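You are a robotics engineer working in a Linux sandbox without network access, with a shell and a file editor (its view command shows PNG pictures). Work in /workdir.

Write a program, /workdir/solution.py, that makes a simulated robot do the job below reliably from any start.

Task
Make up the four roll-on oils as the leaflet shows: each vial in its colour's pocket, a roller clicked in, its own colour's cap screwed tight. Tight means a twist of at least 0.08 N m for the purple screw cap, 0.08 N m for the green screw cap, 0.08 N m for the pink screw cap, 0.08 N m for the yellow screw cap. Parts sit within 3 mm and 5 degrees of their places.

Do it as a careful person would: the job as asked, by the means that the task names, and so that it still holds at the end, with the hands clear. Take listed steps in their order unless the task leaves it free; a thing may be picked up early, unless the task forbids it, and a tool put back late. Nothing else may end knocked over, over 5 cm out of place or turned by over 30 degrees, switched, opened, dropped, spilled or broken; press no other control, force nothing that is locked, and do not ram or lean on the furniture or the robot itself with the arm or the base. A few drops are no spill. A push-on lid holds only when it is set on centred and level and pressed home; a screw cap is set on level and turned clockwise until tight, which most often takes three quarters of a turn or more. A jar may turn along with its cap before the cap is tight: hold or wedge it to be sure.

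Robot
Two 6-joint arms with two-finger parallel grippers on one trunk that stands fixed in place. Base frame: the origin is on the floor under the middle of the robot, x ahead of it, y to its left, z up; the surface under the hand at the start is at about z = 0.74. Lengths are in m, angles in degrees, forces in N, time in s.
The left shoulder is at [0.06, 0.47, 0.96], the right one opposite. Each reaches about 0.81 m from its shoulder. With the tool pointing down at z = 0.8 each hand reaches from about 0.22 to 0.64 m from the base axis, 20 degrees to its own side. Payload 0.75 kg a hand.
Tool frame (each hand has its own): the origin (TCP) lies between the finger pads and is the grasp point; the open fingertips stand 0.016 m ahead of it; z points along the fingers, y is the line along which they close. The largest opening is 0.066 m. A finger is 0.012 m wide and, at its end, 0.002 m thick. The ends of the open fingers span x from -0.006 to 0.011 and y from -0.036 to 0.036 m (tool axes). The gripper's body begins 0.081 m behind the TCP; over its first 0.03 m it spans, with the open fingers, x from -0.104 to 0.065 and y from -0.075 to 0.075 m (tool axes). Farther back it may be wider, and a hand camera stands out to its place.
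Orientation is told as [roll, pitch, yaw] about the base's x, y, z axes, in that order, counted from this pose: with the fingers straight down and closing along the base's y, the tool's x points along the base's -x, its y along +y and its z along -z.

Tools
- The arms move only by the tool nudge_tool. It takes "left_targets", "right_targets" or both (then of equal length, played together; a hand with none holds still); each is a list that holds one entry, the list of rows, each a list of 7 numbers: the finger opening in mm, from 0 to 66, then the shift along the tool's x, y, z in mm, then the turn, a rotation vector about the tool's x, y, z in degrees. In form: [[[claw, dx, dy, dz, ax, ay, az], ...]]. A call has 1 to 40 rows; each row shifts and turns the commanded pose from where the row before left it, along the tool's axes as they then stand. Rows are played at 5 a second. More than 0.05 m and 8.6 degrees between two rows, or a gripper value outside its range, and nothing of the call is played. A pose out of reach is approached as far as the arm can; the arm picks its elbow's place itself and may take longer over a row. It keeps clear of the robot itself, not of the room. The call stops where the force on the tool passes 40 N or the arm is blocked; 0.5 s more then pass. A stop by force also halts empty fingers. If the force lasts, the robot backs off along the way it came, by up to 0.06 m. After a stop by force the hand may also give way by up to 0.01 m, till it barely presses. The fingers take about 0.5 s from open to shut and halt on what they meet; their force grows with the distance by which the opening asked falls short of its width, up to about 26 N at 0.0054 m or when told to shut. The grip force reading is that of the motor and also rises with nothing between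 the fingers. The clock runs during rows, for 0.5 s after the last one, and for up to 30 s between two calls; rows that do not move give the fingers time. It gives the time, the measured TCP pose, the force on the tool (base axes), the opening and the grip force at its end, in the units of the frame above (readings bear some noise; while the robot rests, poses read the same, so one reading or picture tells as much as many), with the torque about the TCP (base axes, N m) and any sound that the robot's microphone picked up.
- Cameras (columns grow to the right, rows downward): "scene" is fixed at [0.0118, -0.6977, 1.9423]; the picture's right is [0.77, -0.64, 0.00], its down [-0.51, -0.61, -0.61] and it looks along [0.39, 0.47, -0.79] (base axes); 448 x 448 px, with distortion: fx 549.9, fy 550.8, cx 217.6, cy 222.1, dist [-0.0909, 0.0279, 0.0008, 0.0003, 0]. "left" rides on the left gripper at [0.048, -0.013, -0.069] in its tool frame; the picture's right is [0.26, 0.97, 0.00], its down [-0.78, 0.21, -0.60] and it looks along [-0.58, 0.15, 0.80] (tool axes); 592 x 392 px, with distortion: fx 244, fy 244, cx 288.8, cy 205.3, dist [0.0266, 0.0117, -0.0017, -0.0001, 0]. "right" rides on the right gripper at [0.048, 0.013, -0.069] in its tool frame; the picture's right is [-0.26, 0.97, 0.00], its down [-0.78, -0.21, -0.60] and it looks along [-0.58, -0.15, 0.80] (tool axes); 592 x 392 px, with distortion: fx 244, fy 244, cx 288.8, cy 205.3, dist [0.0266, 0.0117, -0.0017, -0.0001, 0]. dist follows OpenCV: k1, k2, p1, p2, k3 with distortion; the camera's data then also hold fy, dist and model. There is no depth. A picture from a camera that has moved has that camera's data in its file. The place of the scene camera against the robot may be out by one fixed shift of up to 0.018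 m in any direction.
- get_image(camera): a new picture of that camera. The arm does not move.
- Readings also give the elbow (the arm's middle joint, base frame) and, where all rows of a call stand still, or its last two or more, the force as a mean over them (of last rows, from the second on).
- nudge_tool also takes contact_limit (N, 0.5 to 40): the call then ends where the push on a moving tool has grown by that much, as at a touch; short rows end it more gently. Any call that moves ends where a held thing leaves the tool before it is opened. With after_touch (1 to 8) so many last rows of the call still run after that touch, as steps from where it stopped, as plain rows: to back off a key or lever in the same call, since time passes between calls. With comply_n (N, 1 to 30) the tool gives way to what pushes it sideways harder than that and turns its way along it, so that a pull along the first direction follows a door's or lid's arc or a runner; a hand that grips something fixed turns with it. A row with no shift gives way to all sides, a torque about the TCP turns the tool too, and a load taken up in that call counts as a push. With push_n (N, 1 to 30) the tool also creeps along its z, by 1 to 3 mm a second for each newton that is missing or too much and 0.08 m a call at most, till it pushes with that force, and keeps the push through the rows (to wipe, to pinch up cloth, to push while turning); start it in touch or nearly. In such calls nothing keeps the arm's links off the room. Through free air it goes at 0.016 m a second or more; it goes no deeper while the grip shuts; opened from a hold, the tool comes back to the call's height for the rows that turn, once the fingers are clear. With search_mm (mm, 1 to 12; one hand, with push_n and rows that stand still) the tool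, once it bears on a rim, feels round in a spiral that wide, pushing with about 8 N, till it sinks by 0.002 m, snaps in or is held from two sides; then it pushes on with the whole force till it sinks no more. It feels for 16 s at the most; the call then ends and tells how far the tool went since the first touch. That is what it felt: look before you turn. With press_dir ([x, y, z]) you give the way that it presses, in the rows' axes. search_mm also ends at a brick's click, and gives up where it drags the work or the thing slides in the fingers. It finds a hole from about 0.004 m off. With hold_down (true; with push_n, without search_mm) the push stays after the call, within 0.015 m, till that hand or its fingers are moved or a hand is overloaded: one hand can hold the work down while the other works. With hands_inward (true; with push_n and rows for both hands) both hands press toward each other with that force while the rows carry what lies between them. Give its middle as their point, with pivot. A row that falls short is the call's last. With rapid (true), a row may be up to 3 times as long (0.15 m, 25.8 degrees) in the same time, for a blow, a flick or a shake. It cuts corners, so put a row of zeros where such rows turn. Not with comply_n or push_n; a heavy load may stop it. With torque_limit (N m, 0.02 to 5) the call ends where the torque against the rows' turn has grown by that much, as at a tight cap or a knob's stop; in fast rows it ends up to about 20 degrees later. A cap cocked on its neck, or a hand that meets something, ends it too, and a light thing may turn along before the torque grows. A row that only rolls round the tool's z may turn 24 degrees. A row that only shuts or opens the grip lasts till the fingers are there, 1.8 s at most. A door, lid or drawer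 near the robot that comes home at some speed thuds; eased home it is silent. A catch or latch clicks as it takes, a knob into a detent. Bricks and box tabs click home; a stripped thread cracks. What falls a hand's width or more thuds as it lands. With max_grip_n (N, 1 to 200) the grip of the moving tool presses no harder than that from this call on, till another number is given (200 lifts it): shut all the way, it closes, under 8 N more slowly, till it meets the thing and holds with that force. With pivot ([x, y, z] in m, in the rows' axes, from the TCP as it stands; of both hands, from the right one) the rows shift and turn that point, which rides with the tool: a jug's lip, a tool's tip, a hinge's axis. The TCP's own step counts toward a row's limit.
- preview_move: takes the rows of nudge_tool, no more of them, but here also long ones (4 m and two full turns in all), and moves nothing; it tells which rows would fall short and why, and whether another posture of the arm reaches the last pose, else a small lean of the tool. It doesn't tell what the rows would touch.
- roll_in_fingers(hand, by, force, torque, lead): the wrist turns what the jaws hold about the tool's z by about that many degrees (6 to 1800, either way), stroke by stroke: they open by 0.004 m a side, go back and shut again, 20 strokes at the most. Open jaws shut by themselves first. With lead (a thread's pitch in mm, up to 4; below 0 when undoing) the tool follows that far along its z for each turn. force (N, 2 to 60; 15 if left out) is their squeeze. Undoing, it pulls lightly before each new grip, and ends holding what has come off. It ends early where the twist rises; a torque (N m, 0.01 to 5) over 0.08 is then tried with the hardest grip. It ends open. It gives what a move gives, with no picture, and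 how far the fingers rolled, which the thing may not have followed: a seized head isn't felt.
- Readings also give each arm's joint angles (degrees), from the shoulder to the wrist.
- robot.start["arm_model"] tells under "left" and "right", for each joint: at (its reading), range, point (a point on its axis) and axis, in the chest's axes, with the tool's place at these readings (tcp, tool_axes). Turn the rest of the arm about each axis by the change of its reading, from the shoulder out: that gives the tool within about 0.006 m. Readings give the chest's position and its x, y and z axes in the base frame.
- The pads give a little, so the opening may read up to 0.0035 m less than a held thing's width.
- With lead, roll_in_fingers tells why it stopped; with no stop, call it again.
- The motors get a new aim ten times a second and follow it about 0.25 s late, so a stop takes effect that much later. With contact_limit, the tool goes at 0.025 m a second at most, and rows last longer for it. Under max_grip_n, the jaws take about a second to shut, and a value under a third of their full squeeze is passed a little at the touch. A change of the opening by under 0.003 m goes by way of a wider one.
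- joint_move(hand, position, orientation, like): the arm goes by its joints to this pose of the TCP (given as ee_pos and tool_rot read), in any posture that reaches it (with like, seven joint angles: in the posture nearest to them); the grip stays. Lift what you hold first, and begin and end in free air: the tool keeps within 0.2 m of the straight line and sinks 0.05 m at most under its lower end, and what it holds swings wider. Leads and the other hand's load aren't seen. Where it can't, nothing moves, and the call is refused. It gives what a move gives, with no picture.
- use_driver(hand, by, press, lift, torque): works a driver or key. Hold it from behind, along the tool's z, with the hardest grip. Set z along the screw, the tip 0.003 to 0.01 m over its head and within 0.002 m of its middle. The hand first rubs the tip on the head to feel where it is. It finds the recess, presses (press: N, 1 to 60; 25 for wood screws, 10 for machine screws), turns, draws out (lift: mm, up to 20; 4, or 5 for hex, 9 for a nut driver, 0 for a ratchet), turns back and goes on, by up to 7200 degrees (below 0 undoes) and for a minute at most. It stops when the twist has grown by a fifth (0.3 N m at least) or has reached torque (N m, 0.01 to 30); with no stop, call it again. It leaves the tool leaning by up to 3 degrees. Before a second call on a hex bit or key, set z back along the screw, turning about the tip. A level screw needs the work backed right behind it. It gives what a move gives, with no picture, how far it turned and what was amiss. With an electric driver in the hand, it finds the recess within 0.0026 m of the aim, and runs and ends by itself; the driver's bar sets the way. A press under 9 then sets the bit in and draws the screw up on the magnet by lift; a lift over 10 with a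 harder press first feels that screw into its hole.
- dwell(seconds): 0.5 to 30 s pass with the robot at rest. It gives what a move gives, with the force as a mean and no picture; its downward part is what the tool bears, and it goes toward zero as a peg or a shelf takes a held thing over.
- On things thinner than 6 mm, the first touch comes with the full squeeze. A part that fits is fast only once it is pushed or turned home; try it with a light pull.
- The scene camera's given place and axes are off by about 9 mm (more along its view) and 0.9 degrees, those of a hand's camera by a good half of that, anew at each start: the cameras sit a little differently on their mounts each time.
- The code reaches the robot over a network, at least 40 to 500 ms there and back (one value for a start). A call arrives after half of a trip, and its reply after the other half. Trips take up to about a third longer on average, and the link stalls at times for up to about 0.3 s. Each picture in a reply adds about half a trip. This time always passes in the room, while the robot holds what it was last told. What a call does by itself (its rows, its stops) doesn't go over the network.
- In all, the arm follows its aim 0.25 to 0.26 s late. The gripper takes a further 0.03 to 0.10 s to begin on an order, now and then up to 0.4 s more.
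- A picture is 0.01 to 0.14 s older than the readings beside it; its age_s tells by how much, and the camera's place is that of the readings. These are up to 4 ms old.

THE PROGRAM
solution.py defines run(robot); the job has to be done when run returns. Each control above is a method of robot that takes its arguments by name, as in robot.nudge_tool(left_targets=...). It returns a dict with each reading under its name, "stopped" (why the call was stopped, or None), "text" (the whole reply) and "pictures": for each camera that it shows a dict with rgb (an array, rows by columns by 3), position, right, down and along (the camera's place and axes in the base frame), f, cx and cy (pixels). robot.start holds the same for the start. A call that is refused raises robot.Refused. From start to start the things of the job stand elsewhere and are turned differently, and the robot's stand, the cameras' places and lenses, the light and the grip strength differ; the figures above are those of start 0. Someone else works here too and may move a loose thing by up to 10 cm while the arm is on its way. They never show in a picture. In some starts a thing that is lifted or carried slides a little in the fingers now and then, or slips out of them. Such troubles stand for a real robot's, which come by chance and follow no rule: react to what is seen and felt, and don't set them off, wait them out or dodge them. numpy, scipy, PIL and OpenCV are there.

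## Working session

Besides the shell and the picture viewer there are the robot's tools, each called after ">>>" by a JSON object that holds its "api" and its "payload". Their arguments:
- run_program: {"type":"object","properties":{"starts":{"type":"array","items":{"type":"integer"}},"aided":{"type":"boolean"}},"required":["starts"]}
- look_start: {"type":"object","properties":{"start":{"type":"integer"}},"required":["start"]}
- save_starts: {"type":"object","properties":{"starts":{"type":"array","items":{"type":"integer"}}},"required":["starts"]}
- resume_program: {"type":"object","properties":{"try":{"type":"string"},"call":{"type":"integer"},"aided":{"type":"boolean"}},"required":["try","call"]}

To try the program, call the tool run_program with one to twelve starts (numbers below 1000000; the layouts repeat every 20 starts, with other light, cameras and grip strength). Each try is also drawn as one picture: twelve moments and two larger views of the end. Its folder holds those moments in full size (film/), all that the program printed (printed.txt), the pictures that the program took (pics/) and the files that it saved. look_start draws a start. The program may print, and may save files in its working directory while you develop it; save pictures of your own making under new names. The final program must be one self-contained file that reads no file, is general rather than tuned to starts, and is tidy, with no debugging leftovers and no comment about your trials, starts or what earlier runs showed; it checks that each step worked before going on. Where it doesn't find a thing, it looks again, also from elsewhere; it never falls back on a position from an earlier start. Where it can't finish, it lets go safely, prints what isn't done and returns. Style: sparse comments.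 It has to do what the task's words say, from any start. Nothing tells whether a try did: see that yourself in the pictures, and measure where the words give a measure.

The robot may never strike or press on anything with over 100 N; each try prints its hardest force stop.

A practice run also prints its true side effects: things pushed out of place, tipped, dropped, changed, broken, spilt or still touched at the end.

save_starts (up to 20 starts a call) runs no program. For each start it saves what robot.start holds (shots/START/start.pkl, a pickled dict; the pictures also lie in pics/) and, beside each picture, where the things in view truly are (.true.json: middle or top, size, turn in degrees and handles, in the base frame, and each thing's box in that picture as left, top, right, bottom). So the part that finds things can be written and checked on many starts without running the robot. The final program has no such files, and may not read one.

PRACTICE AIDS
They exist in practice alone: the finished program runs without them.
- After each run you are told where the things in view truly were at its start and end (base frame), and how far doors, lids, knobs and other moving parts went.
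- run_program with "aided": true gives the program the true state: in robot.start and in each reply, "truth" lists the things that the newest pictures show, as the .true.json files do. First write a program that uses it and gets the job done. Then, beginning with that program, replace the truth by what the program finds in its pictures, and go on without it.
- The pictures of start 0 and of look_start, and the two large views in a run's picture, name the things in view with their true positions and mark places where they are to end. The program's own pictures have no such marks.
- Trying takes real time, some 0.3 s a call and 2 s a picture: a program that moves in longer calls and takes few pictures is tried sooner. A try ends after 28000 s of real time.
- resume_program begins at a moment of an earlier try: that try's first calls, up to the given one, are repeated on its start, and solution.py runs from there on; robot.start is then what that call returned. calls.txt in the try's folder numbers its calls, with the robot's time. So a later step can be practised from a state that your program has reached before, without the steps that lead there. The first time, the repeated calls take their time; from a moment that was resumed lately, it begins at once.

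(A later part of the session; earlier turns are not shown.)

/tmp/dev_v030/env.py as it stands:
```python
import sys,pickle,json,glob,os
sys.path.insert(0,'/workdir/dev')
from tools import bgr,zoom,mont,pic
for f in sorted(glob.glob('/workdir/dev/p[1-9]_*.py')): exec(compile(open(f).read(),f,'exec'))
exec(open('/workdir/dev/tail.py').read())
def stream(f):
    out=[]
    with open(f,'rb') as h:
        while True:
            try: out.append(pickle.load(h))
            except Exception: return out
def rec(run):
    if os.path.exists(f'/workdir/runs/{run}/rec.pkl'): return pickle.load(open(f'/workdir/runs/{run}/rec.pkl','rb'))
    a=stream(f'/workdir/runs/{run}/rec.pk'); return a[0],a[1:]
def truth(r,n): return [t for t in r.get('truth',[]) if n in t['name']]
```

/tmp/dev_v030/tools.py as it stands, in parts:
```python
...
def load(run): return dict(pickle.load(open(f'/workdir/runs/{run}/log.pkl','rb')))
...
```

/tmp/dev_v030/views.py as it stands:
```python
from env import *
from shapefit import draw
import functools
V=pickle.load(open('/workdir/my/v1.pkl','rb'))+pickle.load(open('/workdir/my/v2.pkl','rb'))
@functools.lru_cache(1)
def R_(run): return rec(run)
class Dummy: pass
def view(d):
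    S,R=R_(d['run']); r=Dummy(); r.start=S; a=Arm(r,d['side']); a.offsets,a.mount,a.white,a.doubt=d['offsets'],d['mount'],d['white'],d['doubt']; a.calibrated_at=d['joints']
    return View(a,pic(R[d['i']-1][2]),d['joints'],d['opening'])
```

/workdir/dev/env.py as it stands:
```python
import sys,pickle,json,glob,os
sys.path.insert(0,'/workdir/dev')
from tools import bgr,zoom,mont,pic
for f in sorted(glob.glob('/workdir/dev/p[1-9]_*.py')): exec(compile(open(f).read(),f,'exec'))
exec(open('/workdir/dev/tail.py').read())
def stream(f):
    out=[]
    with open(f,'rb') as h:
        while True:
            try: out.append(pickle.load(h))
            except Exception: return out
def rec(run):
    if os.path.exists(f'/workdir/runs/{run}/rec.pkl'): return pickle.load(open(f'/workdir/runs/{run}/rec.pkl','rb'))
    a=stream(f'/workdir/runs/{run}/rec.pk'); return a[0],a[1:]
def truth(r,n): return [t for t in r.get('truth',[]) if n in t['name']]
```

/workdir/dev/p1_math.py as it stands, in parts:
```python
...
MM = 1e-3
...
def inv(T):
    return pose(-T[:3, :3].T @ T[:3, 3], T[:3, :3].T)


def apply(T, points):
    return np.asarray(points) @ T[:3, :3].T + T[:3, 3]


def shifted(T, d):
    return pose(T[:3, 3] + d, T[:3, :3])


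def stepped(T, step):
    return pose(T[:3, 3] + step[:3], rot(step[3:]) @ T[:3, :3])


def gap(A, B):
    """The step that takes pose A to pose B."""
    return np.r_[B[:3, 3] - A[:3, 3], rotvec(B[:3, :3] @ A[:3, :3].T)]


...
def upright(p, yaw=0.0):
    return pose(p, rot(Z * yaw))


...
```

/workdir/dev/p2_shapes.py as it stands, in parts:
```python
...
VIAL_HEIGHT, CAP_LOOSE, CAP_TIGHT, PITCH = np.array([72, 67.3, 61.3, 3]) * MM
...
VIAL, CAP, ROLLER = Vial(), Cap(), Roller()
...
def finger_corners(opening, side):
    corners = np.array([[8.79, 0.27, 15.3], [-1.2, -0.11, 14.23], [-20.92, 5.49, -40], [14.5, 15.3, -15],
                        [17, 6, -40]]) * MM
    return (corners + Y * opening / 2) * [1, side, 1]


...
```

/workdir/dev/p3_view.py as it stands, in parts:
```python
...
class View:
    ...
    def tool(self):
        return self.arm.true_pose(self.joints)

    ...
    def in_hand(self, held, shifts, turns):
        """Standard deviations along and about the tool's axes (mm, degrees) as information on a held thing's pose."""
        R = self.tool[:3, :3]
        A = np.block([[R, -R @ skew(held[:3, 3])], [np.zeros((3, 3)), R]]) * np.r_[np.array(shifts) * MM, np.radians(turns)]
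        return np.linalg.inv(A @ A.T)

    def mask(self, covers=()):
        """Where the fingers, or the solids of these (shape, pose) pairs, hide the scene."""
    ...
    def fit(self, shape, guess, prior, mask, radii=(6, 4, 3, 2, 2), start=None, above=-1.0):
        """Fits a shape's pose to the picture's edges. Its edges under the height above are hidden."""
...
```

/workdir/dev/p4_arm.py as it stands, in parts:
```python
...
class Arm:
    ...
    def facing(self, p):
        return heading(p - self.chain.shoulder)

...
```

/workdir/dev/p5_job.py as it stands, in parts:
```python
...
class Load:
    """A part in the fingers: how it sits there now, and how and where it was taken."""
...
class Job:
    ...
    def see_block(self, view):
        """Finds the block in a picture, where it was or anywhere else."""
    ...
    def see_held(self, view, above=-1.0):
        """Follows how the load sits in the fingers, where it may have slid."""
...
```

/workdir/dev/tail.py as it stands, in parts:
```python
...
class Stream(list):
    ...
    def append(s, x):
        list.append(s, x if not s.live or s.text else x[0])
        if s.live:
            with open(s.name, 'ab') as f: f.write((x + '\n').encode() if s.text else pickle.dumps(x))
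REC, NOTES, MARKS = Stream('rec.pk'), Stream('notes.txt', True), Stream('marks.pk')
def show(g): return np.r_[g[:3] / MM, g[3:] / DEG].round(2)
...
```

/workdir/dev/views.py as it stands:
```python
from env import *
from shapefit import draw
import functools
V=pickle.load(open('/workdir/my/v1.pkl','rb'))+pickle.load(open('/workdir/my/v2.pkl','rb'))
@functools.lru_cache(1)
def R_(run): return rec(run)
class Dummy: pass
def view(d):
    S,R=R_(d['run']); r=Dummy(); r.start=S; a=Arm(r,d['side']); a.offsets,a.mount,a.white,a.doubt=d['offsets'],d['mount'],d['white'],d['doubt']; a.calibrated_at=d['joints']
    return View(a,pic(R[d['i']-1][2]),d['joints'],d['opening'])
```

```bash
cd /workdir/dev && cat > g7.py <<'E'
from views import *
import env,time,sys
env.mark=lambda *a:None
SH={'Vial':VIAL,'Cap':CAP,'Roller':ROLLER}
def job_for(d,v):
    j=Job.__new__(Job); j.block=d['block']; j.load=None; j.vials,j.rollers=d['vials'],d['rollers']; j.tight=d['caps']
    j.caps={c:CAP_TIGHT if c in d['caps'] else 0.065 for c in d['capped']}; return j
if sys.argv[1]=='block':
    rng=np.random.default_rng(0); out=[]; prev=None
    for d in V:
        if d['title']=='held': prev=d
        if d['title']!='block' or rng.random()>.5: continue
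        v=view(d); j=job_for(d,v); T0=d['block']
        if prev and prev['i']==d['i'] and prev['run']==d['run']:
            j.load=Load(v.arm,SH[prev['items'][0][0]],np.eye(4)); j.load.held=inv(v.tool)@prev['items'][0][1]
        j.block=stepped(T0,rng.normal(size=6)*[.003,.003,0,0,0,.015]); NOTES.clear(); t=time.time(); b0=v.tool
        T=j.see_block(v); t=time.time()-t
        n=[x.split() for x in NOTES if ' block ' in x]; h,s=int(n[-1][3]),int(n[-1][4])
        g=show(gap(T0,b0@inv(v.tool)@T)) if T is not None else np.full(6,99)
        out.append(np.r_[h,h/s,len(n),t,np.abs(g[:2]).max(),abs(g[2])])
        if h/s<.8 or len(n)>1 or np.abs(g[:3]).max()>1.5: print(d['run'][-2:],d['i'],h,s,len(n),g)
    print(len(out),np.percentile(out,[0,5,50,95,100],axis=0))
else:
    import collections; res=collections.defaultdict(list); last={}
    for d in V:
        if d['title']=='white' and d['items']:
            v=view(d); T=max((T for _,T in d['items']),key=lambda T:T[1,3]); floor=apply(v.tool,finger_corners(v.opening,1)[0])[2]
            geo=inv(v.tool)@upright(np.r_[T[:2,3],floor],v.arm.facing(T[:3,3])); geo[1,3]=0
        if d['title']!='held' or d['run'][-2:]=='41': continue
        sh=SH[d['items'][0][0]]; v=view(d); T=d['items'][0][1]
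        if sh is VIAL and T[2,3]<.76: continue
        if sh is ROLLER: T=v.tool@geo
        if sh is CAP and abs(T[2,2])<.998: continue
        T=v.fit(sh,T,v.in_hand(inv(v.tool)@T,[1.5 if sh is VIAL else .4]*3,[1]*3),v.mask(),(4,3,2,2)).pose
        for slide in (0,2,4,8,16):
            if slide>sh.height/MM/1.5: continue
            j=job_for(d,v); j.load=Load(v.arm,sh,np.eye(4)); j.load.held=inv(v.tool)@shifted(T,Z*slide*MM); j.load.settled=True; NOTES.clear()
            try: g=show(gap(T,j.see_held(v))); e=np.linalg.norm(g[:3])
            except Trouble: e=99
            res[sh.name,slide].append((e,'SLID' in NOTES[-1],int(NOTES[-1].split()[2])/max(1,int(NOTES[-1].split()[3]))))
    for k,x in sorted(res.items()):
        x=np.array(x); print(k,len(x),'err',np.percentile(x[:,0],[50,90,100]),'>2mm',(x[:,0]>2).sum(),'trouble',(x[:,0]==99).sum(),'slid',x[:,1].sum(),'still share',np.percentile(x[:,2],[0,5,50,100]))
    d=[d for d in V if d['run'][-2:]=='41' and d['i']==85 and d['title']=='held'][0]; v=view(d)
    j=job_for(d,v); j.load=Load(v.arm,VIAL,np.eye(4)); j.load.held=inv(v.tool)@d['items'][0][1]; j.see_held(v); print(NOTES[-1])
E
python3 g7.py block > /tmp/a.txt 2>&1 & python3 g7.py held 2>&1 | tail -20; wait; tail -30 /tmp/a.txt
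```

```text
('cap', 0) 59 err [0.01 0.02 0.19] >2mm 0 trouble 0 slid 0.0 still share [0.74 0.85 0.95 1.  ]
('cap', 2) 59 err [0.99 1.61 2.58] >2mm 1 trouble 0 slid 42.0 still share [0.43 0.49 0.62 0.97]
('cap', 4) 59 err [0.85 1.83 2.25] >2mm 3 trouble 0 slid 59.0 still share [0.09 0.11 0.23 0.42]
('cap', 8) 59 err [ 0.84  1.8  22.19] >2mm 5 trouble 0 slid 59.0 still share [0.06 0.1  0.18 0.44]
('cap', 16) 59 err [0.8  2.03 2.7 ] >2mm 6 trouble 0 slid 59.0 still share [0.09 0.11 0.17 0.31]
('roller', 0) 64 err [0.14 0.3  3.32] >2mm 2 trouble 0 slid 4.0 still share [0.41 0.61 0.77 0.88]
('roller', 2) 64 err [ 1.07  1.88 99.  ] >2mm 5 trouble 1 slid 57.0 still share [0.13 0.16 0.49 0.88]
('roller', 4) 64 err [0.92 1.85 5.6 ] >2mm 4 trouble 0 slid 63.0 still share [0.2  0.23 0.32 0.49]
('roller', 8) 64 err [ 0.8  1.8 99. ] >2mm 3 trouble 1 slid 63.0 still share [0.11 0.14 0.25 0.38]
('vial', 0) 64 err [0.03 0.06 0.15] >2mm 0 trouble 0 slid 0.0 still share [0.62 0.69 0.81 0.93]
('vial', 2) 64 err [ 0.05  0.12 99.  ] >2mm 1 trouble 1 slid 63.0 still share [0.27 0.3  0.39 0.55]
('vial', 4) 64 err [0.04 0.12 2.56] >2mm 1 trouble 0 slid 64.0 still share [0.28 0.29 0.35 0.43]
('vial', 8) 64 err [ 0.05  0.12 99.  ] >2mm 1 trouble 1 slid 63.0 still share [0.23 0.25 0.31 0.42]
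('vial', 16) 64 err [0.04 0.12 2.56] >2mm 1 trouble 0 slid 64.0 still share [0.06 0.13 0.19 0.36]
    0   held 48 120 SLID 114 124 [ 5.55  0.1  13.92 -0.09 -1.54  0.34] 0.0232 
42 200 115 143 2 [-0.07  0.01  0.11 -0.37 -0.54 -0.03]
42 288 42 293 6 [-0.04  0.07  0.04  0.14 -0.94 -0.4 ]
42 360 36 369 3 [-0.09  0.17 -0.36 -0.32 -0.6  -0.09]
42 427 71 400 6 [ 0.11 -0.08  0.26 -0.16  0.03  0.09]
42 555 96 229 6 [-0.06 -0.13  0.18 -0.16 -0.06 -0.03]
42 631 138 176 1 [ 0.06  0.21 -0.26 -0.4   0.42  0.32]
49 300 36 263 6 [ 0.03 -0.03  0.14 -0.13 -0.14  0.05]
49 325 171 215 1 [-0.04  0.13 -0.14  0.01  0.09  0.02]
49 408 34 449 6 [ 0.09 -0.03 -0.13  0.34  0.46  0.1 ]
49 491 35 351 6 [-0.04 -0.14 -0.22  0.79  0.2  -0.04]
46 288 80 365 6 [ 0.16 -0.21  0.16  0.33  0.12  0.03]
46 334 65 389 6 [ 0.23 -0.24 -0.06  0.57  0.25  0.09]
46 422 98 389 6 [ 0.01 -0.21  0.16  0.08  0.03  0.11]
46 505 56 242 6 [-0.02 -0.09  0.24 -0.15 -0.17  0.08]
47 175 204 260 5 [ 0.18  0.12 -0.17  0.27  0.17  0.11]
47 221 53 240 6 [ 0.29  0.09  0.2  -0.19  0.06  0.17]
47 280 133 213 6 [-0.08 -0.17  0.1   0.08 -0.08 -0.1 ]
47 284 142 181 1 [-0.15 -0.04  0.84 -1.38 -1.07 -0.11]
47 320 128 199 6 [-0.42  0.12 -0.39  0.11 -0.99 -0.46]
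47 533 33 196 6 [ 0.01 -0.05  0.2  -0.26  0.    0.12]
47 556 51 316 6 [-0.01 -0.02  0.01 -0.07  0.05  0.11]
117 [[ 33.     0.08   1.     0.02   0.     0.  ]
 [ 49.2    0.17   1.     0.02   0.01   0.01]
 [155.     0.86   1.     0.14   0.1    0.13]
 [292.4    0.98   6.     2.99   0.35   0.5 ]
 [329.     0.99   6.     3.72   1.06   1.1 ]]
```

```bash
cd /workdir; cat dev/p1_math.py dev/p2_shapes.py
```

```text
"""Makes up four roll-on oils: vials into their pockets, rollers clicked in, caps screwed tight."""
import collections
import functools
import itertools

import cv2
import numpy as np
from scipy.spatial.transform import Rotation

MM = 1e-3
DEG = np.pi / 180
X, Y, Z = np.eye(3)
DOWN = np.diag([-1.0, 1.0, -1.0])
COLOURS = ("purple", "green", "pink", "yellow")


class Trouble(Exception):
    """A step has not worked and may be tried again."""


class Missing(Trouble):
    """A thing is nowhere to be seen or reached."""


# ---------------------------------------------------------------- poses

def skew(w):
    return np.array([[0, -w[2], w[1]], [w[2], 0, -w[0]], [-w[1], w[0], 0]])


def rot(w):
    angle = np.linalg.norm(w)
    if angle < 1e-12:
        return np.eye(3)
    k = skew(w) / angle
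    return np.eye(3) + np.sin(angle) * k + (1 - np.cos(angle)) * k @ k


def rotvec(R):
    return Rotation.from_matrix(R).as_rotvec()


def unit(v):
    return v / np.maximum(np.linalg.norm(v, axis=-1, keepdims=True), 1e-12)


def pose(p=(0, 0, 0), R=np.eye(3)):
    T = np.eye(4)
    T[:3, :3], T[:3, 3] = R, p
    return T


def inv(T):
    return pose(-T[:3, :3].T @ T[:3, 3], T[:3, :3].T)


def apply(T, points):
    return np.asarray(points) @ T[:3, :3].T + T[:3, 3]


def shifted(T, d):
    return pose(T[:3, 3] + d, T[:3, :3])


def stepped(T, step):
    return pose(T[:3, 3] + step[:3], rot(step[3:]) @ T[:3, :3])


def gap(A, B):
    """The step that takes pose A to pose B."""
    return np.r_[B[:3, 3] - A[:3, 3], rotvec(B[:3, :3] @ A[:3, :3].T)]


def heading(v):
    return np.arctan2(v[1], v[0])


def wrap(angle, period=2 * np.pi):
    return (angle + period / 2) % period - period / 2


def upright(p, yaw=0.0):
    return pose(p, rot(Z * yaw))


def raised(T, z):
    return shifted(T, Z * (z - T[2, 3]))


def levelled(T, z):
    return upright([T[0, 3], T[1, 3], z], heading(T[:3, 0]))


def backed(T, distance):
    return T @ pose(-Z * distance)


def apart(A, B):
    return np.linalg.norm(A[:2, 3] - B[:2, 3])


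def lean_of(T):
    return np.arccos(min(abs(T[2, 2]), 1))


def hand_pose(p, yaw, tilt=0.0, point=np.zeros(3)):
    """Fingers down, then tipped forward by tilt towards the heading yaw, with this point of the tool at p."""
    return pose(p, rot(Z * yaw) @ rot(-Y * tilt) @ DOWN) @ pose(-point)


# ---------------------------------------------------------------- shapes

TABLE, BOARD, BAR, BLOCK_TOP = 0.740, 0.748, 0.762, 0.768
POCKETS = {c: np.array([54 * (i - 1.5), 8, 0]) * MM for i, c in enumerate(COLOURS)}
LABEL = np.array([0, -30, 0.5]) * MM
POCKET_DEPTH = 16 * MM
FINGERTIP = np.array([3.7, 0, 15]) * MM
VIAL_HEIGHT, CAP_LOOSE, CAP_TIGHT, PITCH = np.array([72, 67.3, 61.3, 3]) * MM

ANY, DARKER, BRIGHTER = np.zeros(3), -unit(np.ones(3)), unit(np.ones(3))
WHITER = unit(np.array([0.0, 0.4, 1.0]))
TINGES = dict(zip(COLOURS, unit(np.array([[0.4, -0.8, 0.7], [-0.7, 0.8, -0.1], [0.9, -0.4, -0.2], [0.6, 0.3, -0.8]]))))


def edges(points, along, inward, contrast):
    """Rows of: point, direction of the edge, direction to its inner side, that side's colour step."""
    return np.hstack(np.broadcast_arrays(points, unit(along), inward, contrast))


def line(a, b, count, inward, contrast=ANY, trim=0.08):
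    a, b = np.asarray(a, float), np.asarray(b, float)
    return edges(a + np.linspace(trim, 1 - trim, count)[:, None] * (b - a), b - a, inward, contrast)


def frame(centre, half_x, half_y, counts, contrast):
    rows = []
    for side in (-1, 1):
        for across, along, count in ((Y * half_y, X * half_x, counts[0]), (X * half_x, Y * half_y, counts[1])):
            middle = centre + side * across
            rows.append(line(middle - along, middle + along, count, -side * unit(across), contrast))
    return np.vstack(rows)


def ring(radius, z, half=0.0):
    """A circle, or with half a square of that half width with corners of that radius (mm)."""
    a = (np.arange(32) + 0.5) * np.pi / 16
    out = np.stack([np.cos(a), np.sin(a)], 1)
    xy = radius * out + (half - radius if half else 0) * np.sign(out)
    return np.c_[xy, np.full(len(a), z)] * MM


def solid(*rings):
    return np.vstack([ring(*r) for r in rings])


class Sight:
    """Convex solids as seen from eye, in thousandths of a radian."""

    def __init__(self, eye, target):
        look = unit(target - eye)
        right = unit(np.cross(look, [0.31, 0.77, 0.56]))
        self.eye, self.axes = eye, np.stack([right, np.cross(look, right), look], 1)

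    def flat(self, points):
        local = (points - self.eye) @ self.axes
        return 1000 * local[:, :2] / np.maximum(local[:, 2:], 1e-4)

    def hull(self, points):
        return points[cv2.convexHull(self.flat(points).astype(np.float32), returnPoints=False)[:, 0]]

    def beside(self, points, hull, margin):
        corners = self.flat(hull)
        sides = unit(np.roll(corners, -1, 0) - corners)
        d = self.flat(points)[:, None] - corners
        return (sides[:, 0] * d[..., 1] - sides[:, 1] * d[..., 0]).min(1) < -margin


def outline(solids, eye, contrasts, spacing):
    """The outline of a union of convex solids."""
    sight = Sight(eye, solids[0].mean(0))
    hulls = [sight.hull(s) for s in solids]
    rows = []
    for hull, contrast in zip(hulls, contrasts):
        steps = np.roll(hull, -1, 0) - hull
        lengths = np.linalg.norm(steps, axis=1)
        ends = np.cumsum(lengths)
        at = np.arange(spacing / 2, ends[-1], spacing)
        i = np.searchsorted(ends, at)
        points = hull[i] + steps[i] * (1 - (ends[i] - at) / lengths[i])[:, None]
        keep = np.ones(len(points), bool)
        for other in hulls:
            if other is not hull:
                keep &= sight.beside(points, other, 1)
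        rows.append(edges(points, steps[i], hull.mean(0) - points, contrast)[keep])
    return np.vstack(rows)


class Block:
    """The block with the parts in it. Origin in the middle of the top, x to the yellow pocket, labels at -y."""
    area, size = (0.57, -0.07), 22 * MM
    corners = np.array([[x, y, 0] for x in (-112, 112) for y in (-36, 36)]) * MM
    bare = np.vstack(
        [frame(np.zeros(3), 112 * MM, 36 * MM, (30, 10), ANY)]
        + [frame(p - Z * 1.2 * MM, 12.5 * MM, 12.5 * MM, (7, 7), DARKER) for p in POCKETS.values()]
        + [frame(p + LABEL, 24.5 * MM, 9 * MM, (10, 5), TINGES[c]) for c, p in POCKETS.items()])

    def __init__(self, parts, eye):
        self.model = self.bare
        for shape, p in sorted(parts, key=lambda part: (-np.linalg.norm((part[1] - eye)[:2]), part[1][2])):
            sight = Sight(eye, p)
            for points in shape.solids:
                self.model = self.model[sight.beside(self.model[:, :3], sight.hull(points + p), 6)]
            own = shape.edges(eye - p)[::2]
            own = own[own[:, 2] > max(0, MM - p[2]) - 1e-6]
            self.model = np.vstack([self.model, own + np.r_[p, np.zeros(9)]])

    def edges(self, eye):
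        return self.model


class Vial:
    """Origin in the middle of the foot, the faces square to x and y. The glass has a bright rim, left out here."""
    name, floor, area, symmetry = "vial", BOARD, (0.575, 0.25), 90 * DEG
    size, radius, middle, front, height = np.array([6, 13, 38, 10, 72]) * MM
    grip_height, width, opening = np.array([36, 24, 40]) * MM
    grip_point, tilt, turns = np.array([3, 0, 8]) * MM, 25 * DEG, np.radians([0, 90, -90])
    solids = [solid((2.1, 1.7, 11.7), (2.1, 54.8, 11.7)), solid((0.1, 19.25, 12.12), (0.1, 52.4, 12.12)),
              solid((11.5, 54.8), (7.55, 58.4)), solid((7.55, 58.4), (7.45, 72.2))]

    def faces(self, eye):
        return [out for out in (X, Y, -X, -Y) if unit(eye - out * 12 * MM - Z * 35 * MM) @ out > 0.2]

    def edges(self, eye):
        rows = [outline(self.solids, eye, (DARKER, ANY, DARKER, DARKER), 2 * MM)]
        for out in self.faces(eye):
            half = np.cross(Z, out) * 11 * MM
            for z, up, contrast in ((19.25, 1, BRIGHTER), (33.2, 1, WHITER), (40.35, -1, WHITER), (52.4, -1, BRIGHTER)):
                middle = (out * 12.12 + Z * z) * MM
                rows.append(line(middle - half, middle + half, 8, Z * up, contrast))
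        return np.vstack(rows)

    def swatches(self, eye):
        """Points that have its colour, and points that show the light on it."""
        return [np.array([out * 12.12 + np.cross(Z, out) * a + Z * z for out in self.faces(eye)
                          for a in (-7, -2, 2, 7) for z in heights]).reshape(-1, 3) * MM
                for heights in ((24, 28, 45, 48), (36, 37.5))]


class Cap:
    """Origin in the middle of the rim."""
    name, floor, area, symmetry = "cap", BOARD, (0.54, -0.39), 1e-9
    size, radius, middle, front, height = np.array([7, 11.4, 18, 0, 30]) * MM
    grip_height, width, opening = np.array([21, 22.8, 40]) * MM
    grip_point, tilt, turns = np.zeros(3), 0.0, np.radians([0, 25, -25, 50, -50, 75, -75])
    solids = [solid((11.4, 0), (11.4, 28.8), (10.35, 29.8))]

    def edges(self, eye):
        return outline(self.solids, eye, (ANY,), 1.5 * MM)

    def swatches(self, eye):
        return solid((7, 8), (7, 22)), ring(24, 0)


class Roller:
    """Origin in the middle of the flange's underside, the plug below it."""
    name, floor, area, symmetry = "roller", BAR, (0.6, -0.39), 1e-9
    size, radius, middle, front, height = np.array([4, 7.6, 8, 0, 14]) * MM
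    grip_height, width, opening = np.array([1.5, 14.5, 32]) * MM
    grip_point, tilt, turns = FINGERTIP, 10 * DEG, np.radians([0, 30, -30])
    solids = [solid((7.7, 0), (7.7, 1.3)), solid((7.05, 1.3), (7.05, 9.7), (5.3, 11.4), (3.2, 13), (1.2, 13.9)),
              solid((5, -0.5), (5, -7.8), (4.5, -8.8))]
    ball = ring(4.2, 10.8)

    def edges(self, eye):
        ball = edges(self.ball, np.cross(Z, self.ball), -self.ball * [1, 1, 0], DARKER)
        return np.vstack([outline(self.solids, eye, (WHITER, WHITER, ANY), 1 * MM),
                          ball[self.ball @ (eye * [1, 1, 0]) > 0]])


VIAL, CAP, ROLLER = Vial(), Cap(), Roller()


def finger_edges(opening):
    """Straight edges of both fingers in the tool frame: the tip, the inner and the outer flank."""
    rows = []
    for side in (-1, 1):
        near, far, root, back = finger_corners(opening, side)[:4]
        rows += [line(near, far, 8, Y * side, trim=0.2), line(far, root, 24, Y * side, trim=0.04),
                 line(near, back, 18, -X, trim=0.1)]
    return np.vstack(rows)


def finger_corners(opening, side):
    corners = np.array([[8.79, 0.27, 15.3], [-1.2, -0.11, 14.23], [-20.92, 5.49, -40], [14.5, 15.3, -15],
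                        [17, 6, -40]]) * MM
    return (corners + Y * opening / 2) * [1, side, 1]


def hand_points(opening):
    """Points on the outside of the fingers and under the camera, in the tool frame."""
    flanks = [np.linspace([tip, 2, 15], [root, 28, -45], 11) * MM + Y * opening / 2 for tip, root in ((9, 20), (-1, -22))]
    camera = np.array(list(itertools.product((35, 65), (-35, 0, 35), (-60, -80)))) * MM
    return np.vstack([*flanks, *(flank * [1, -1, 1] for flank in flanks), camera])
```

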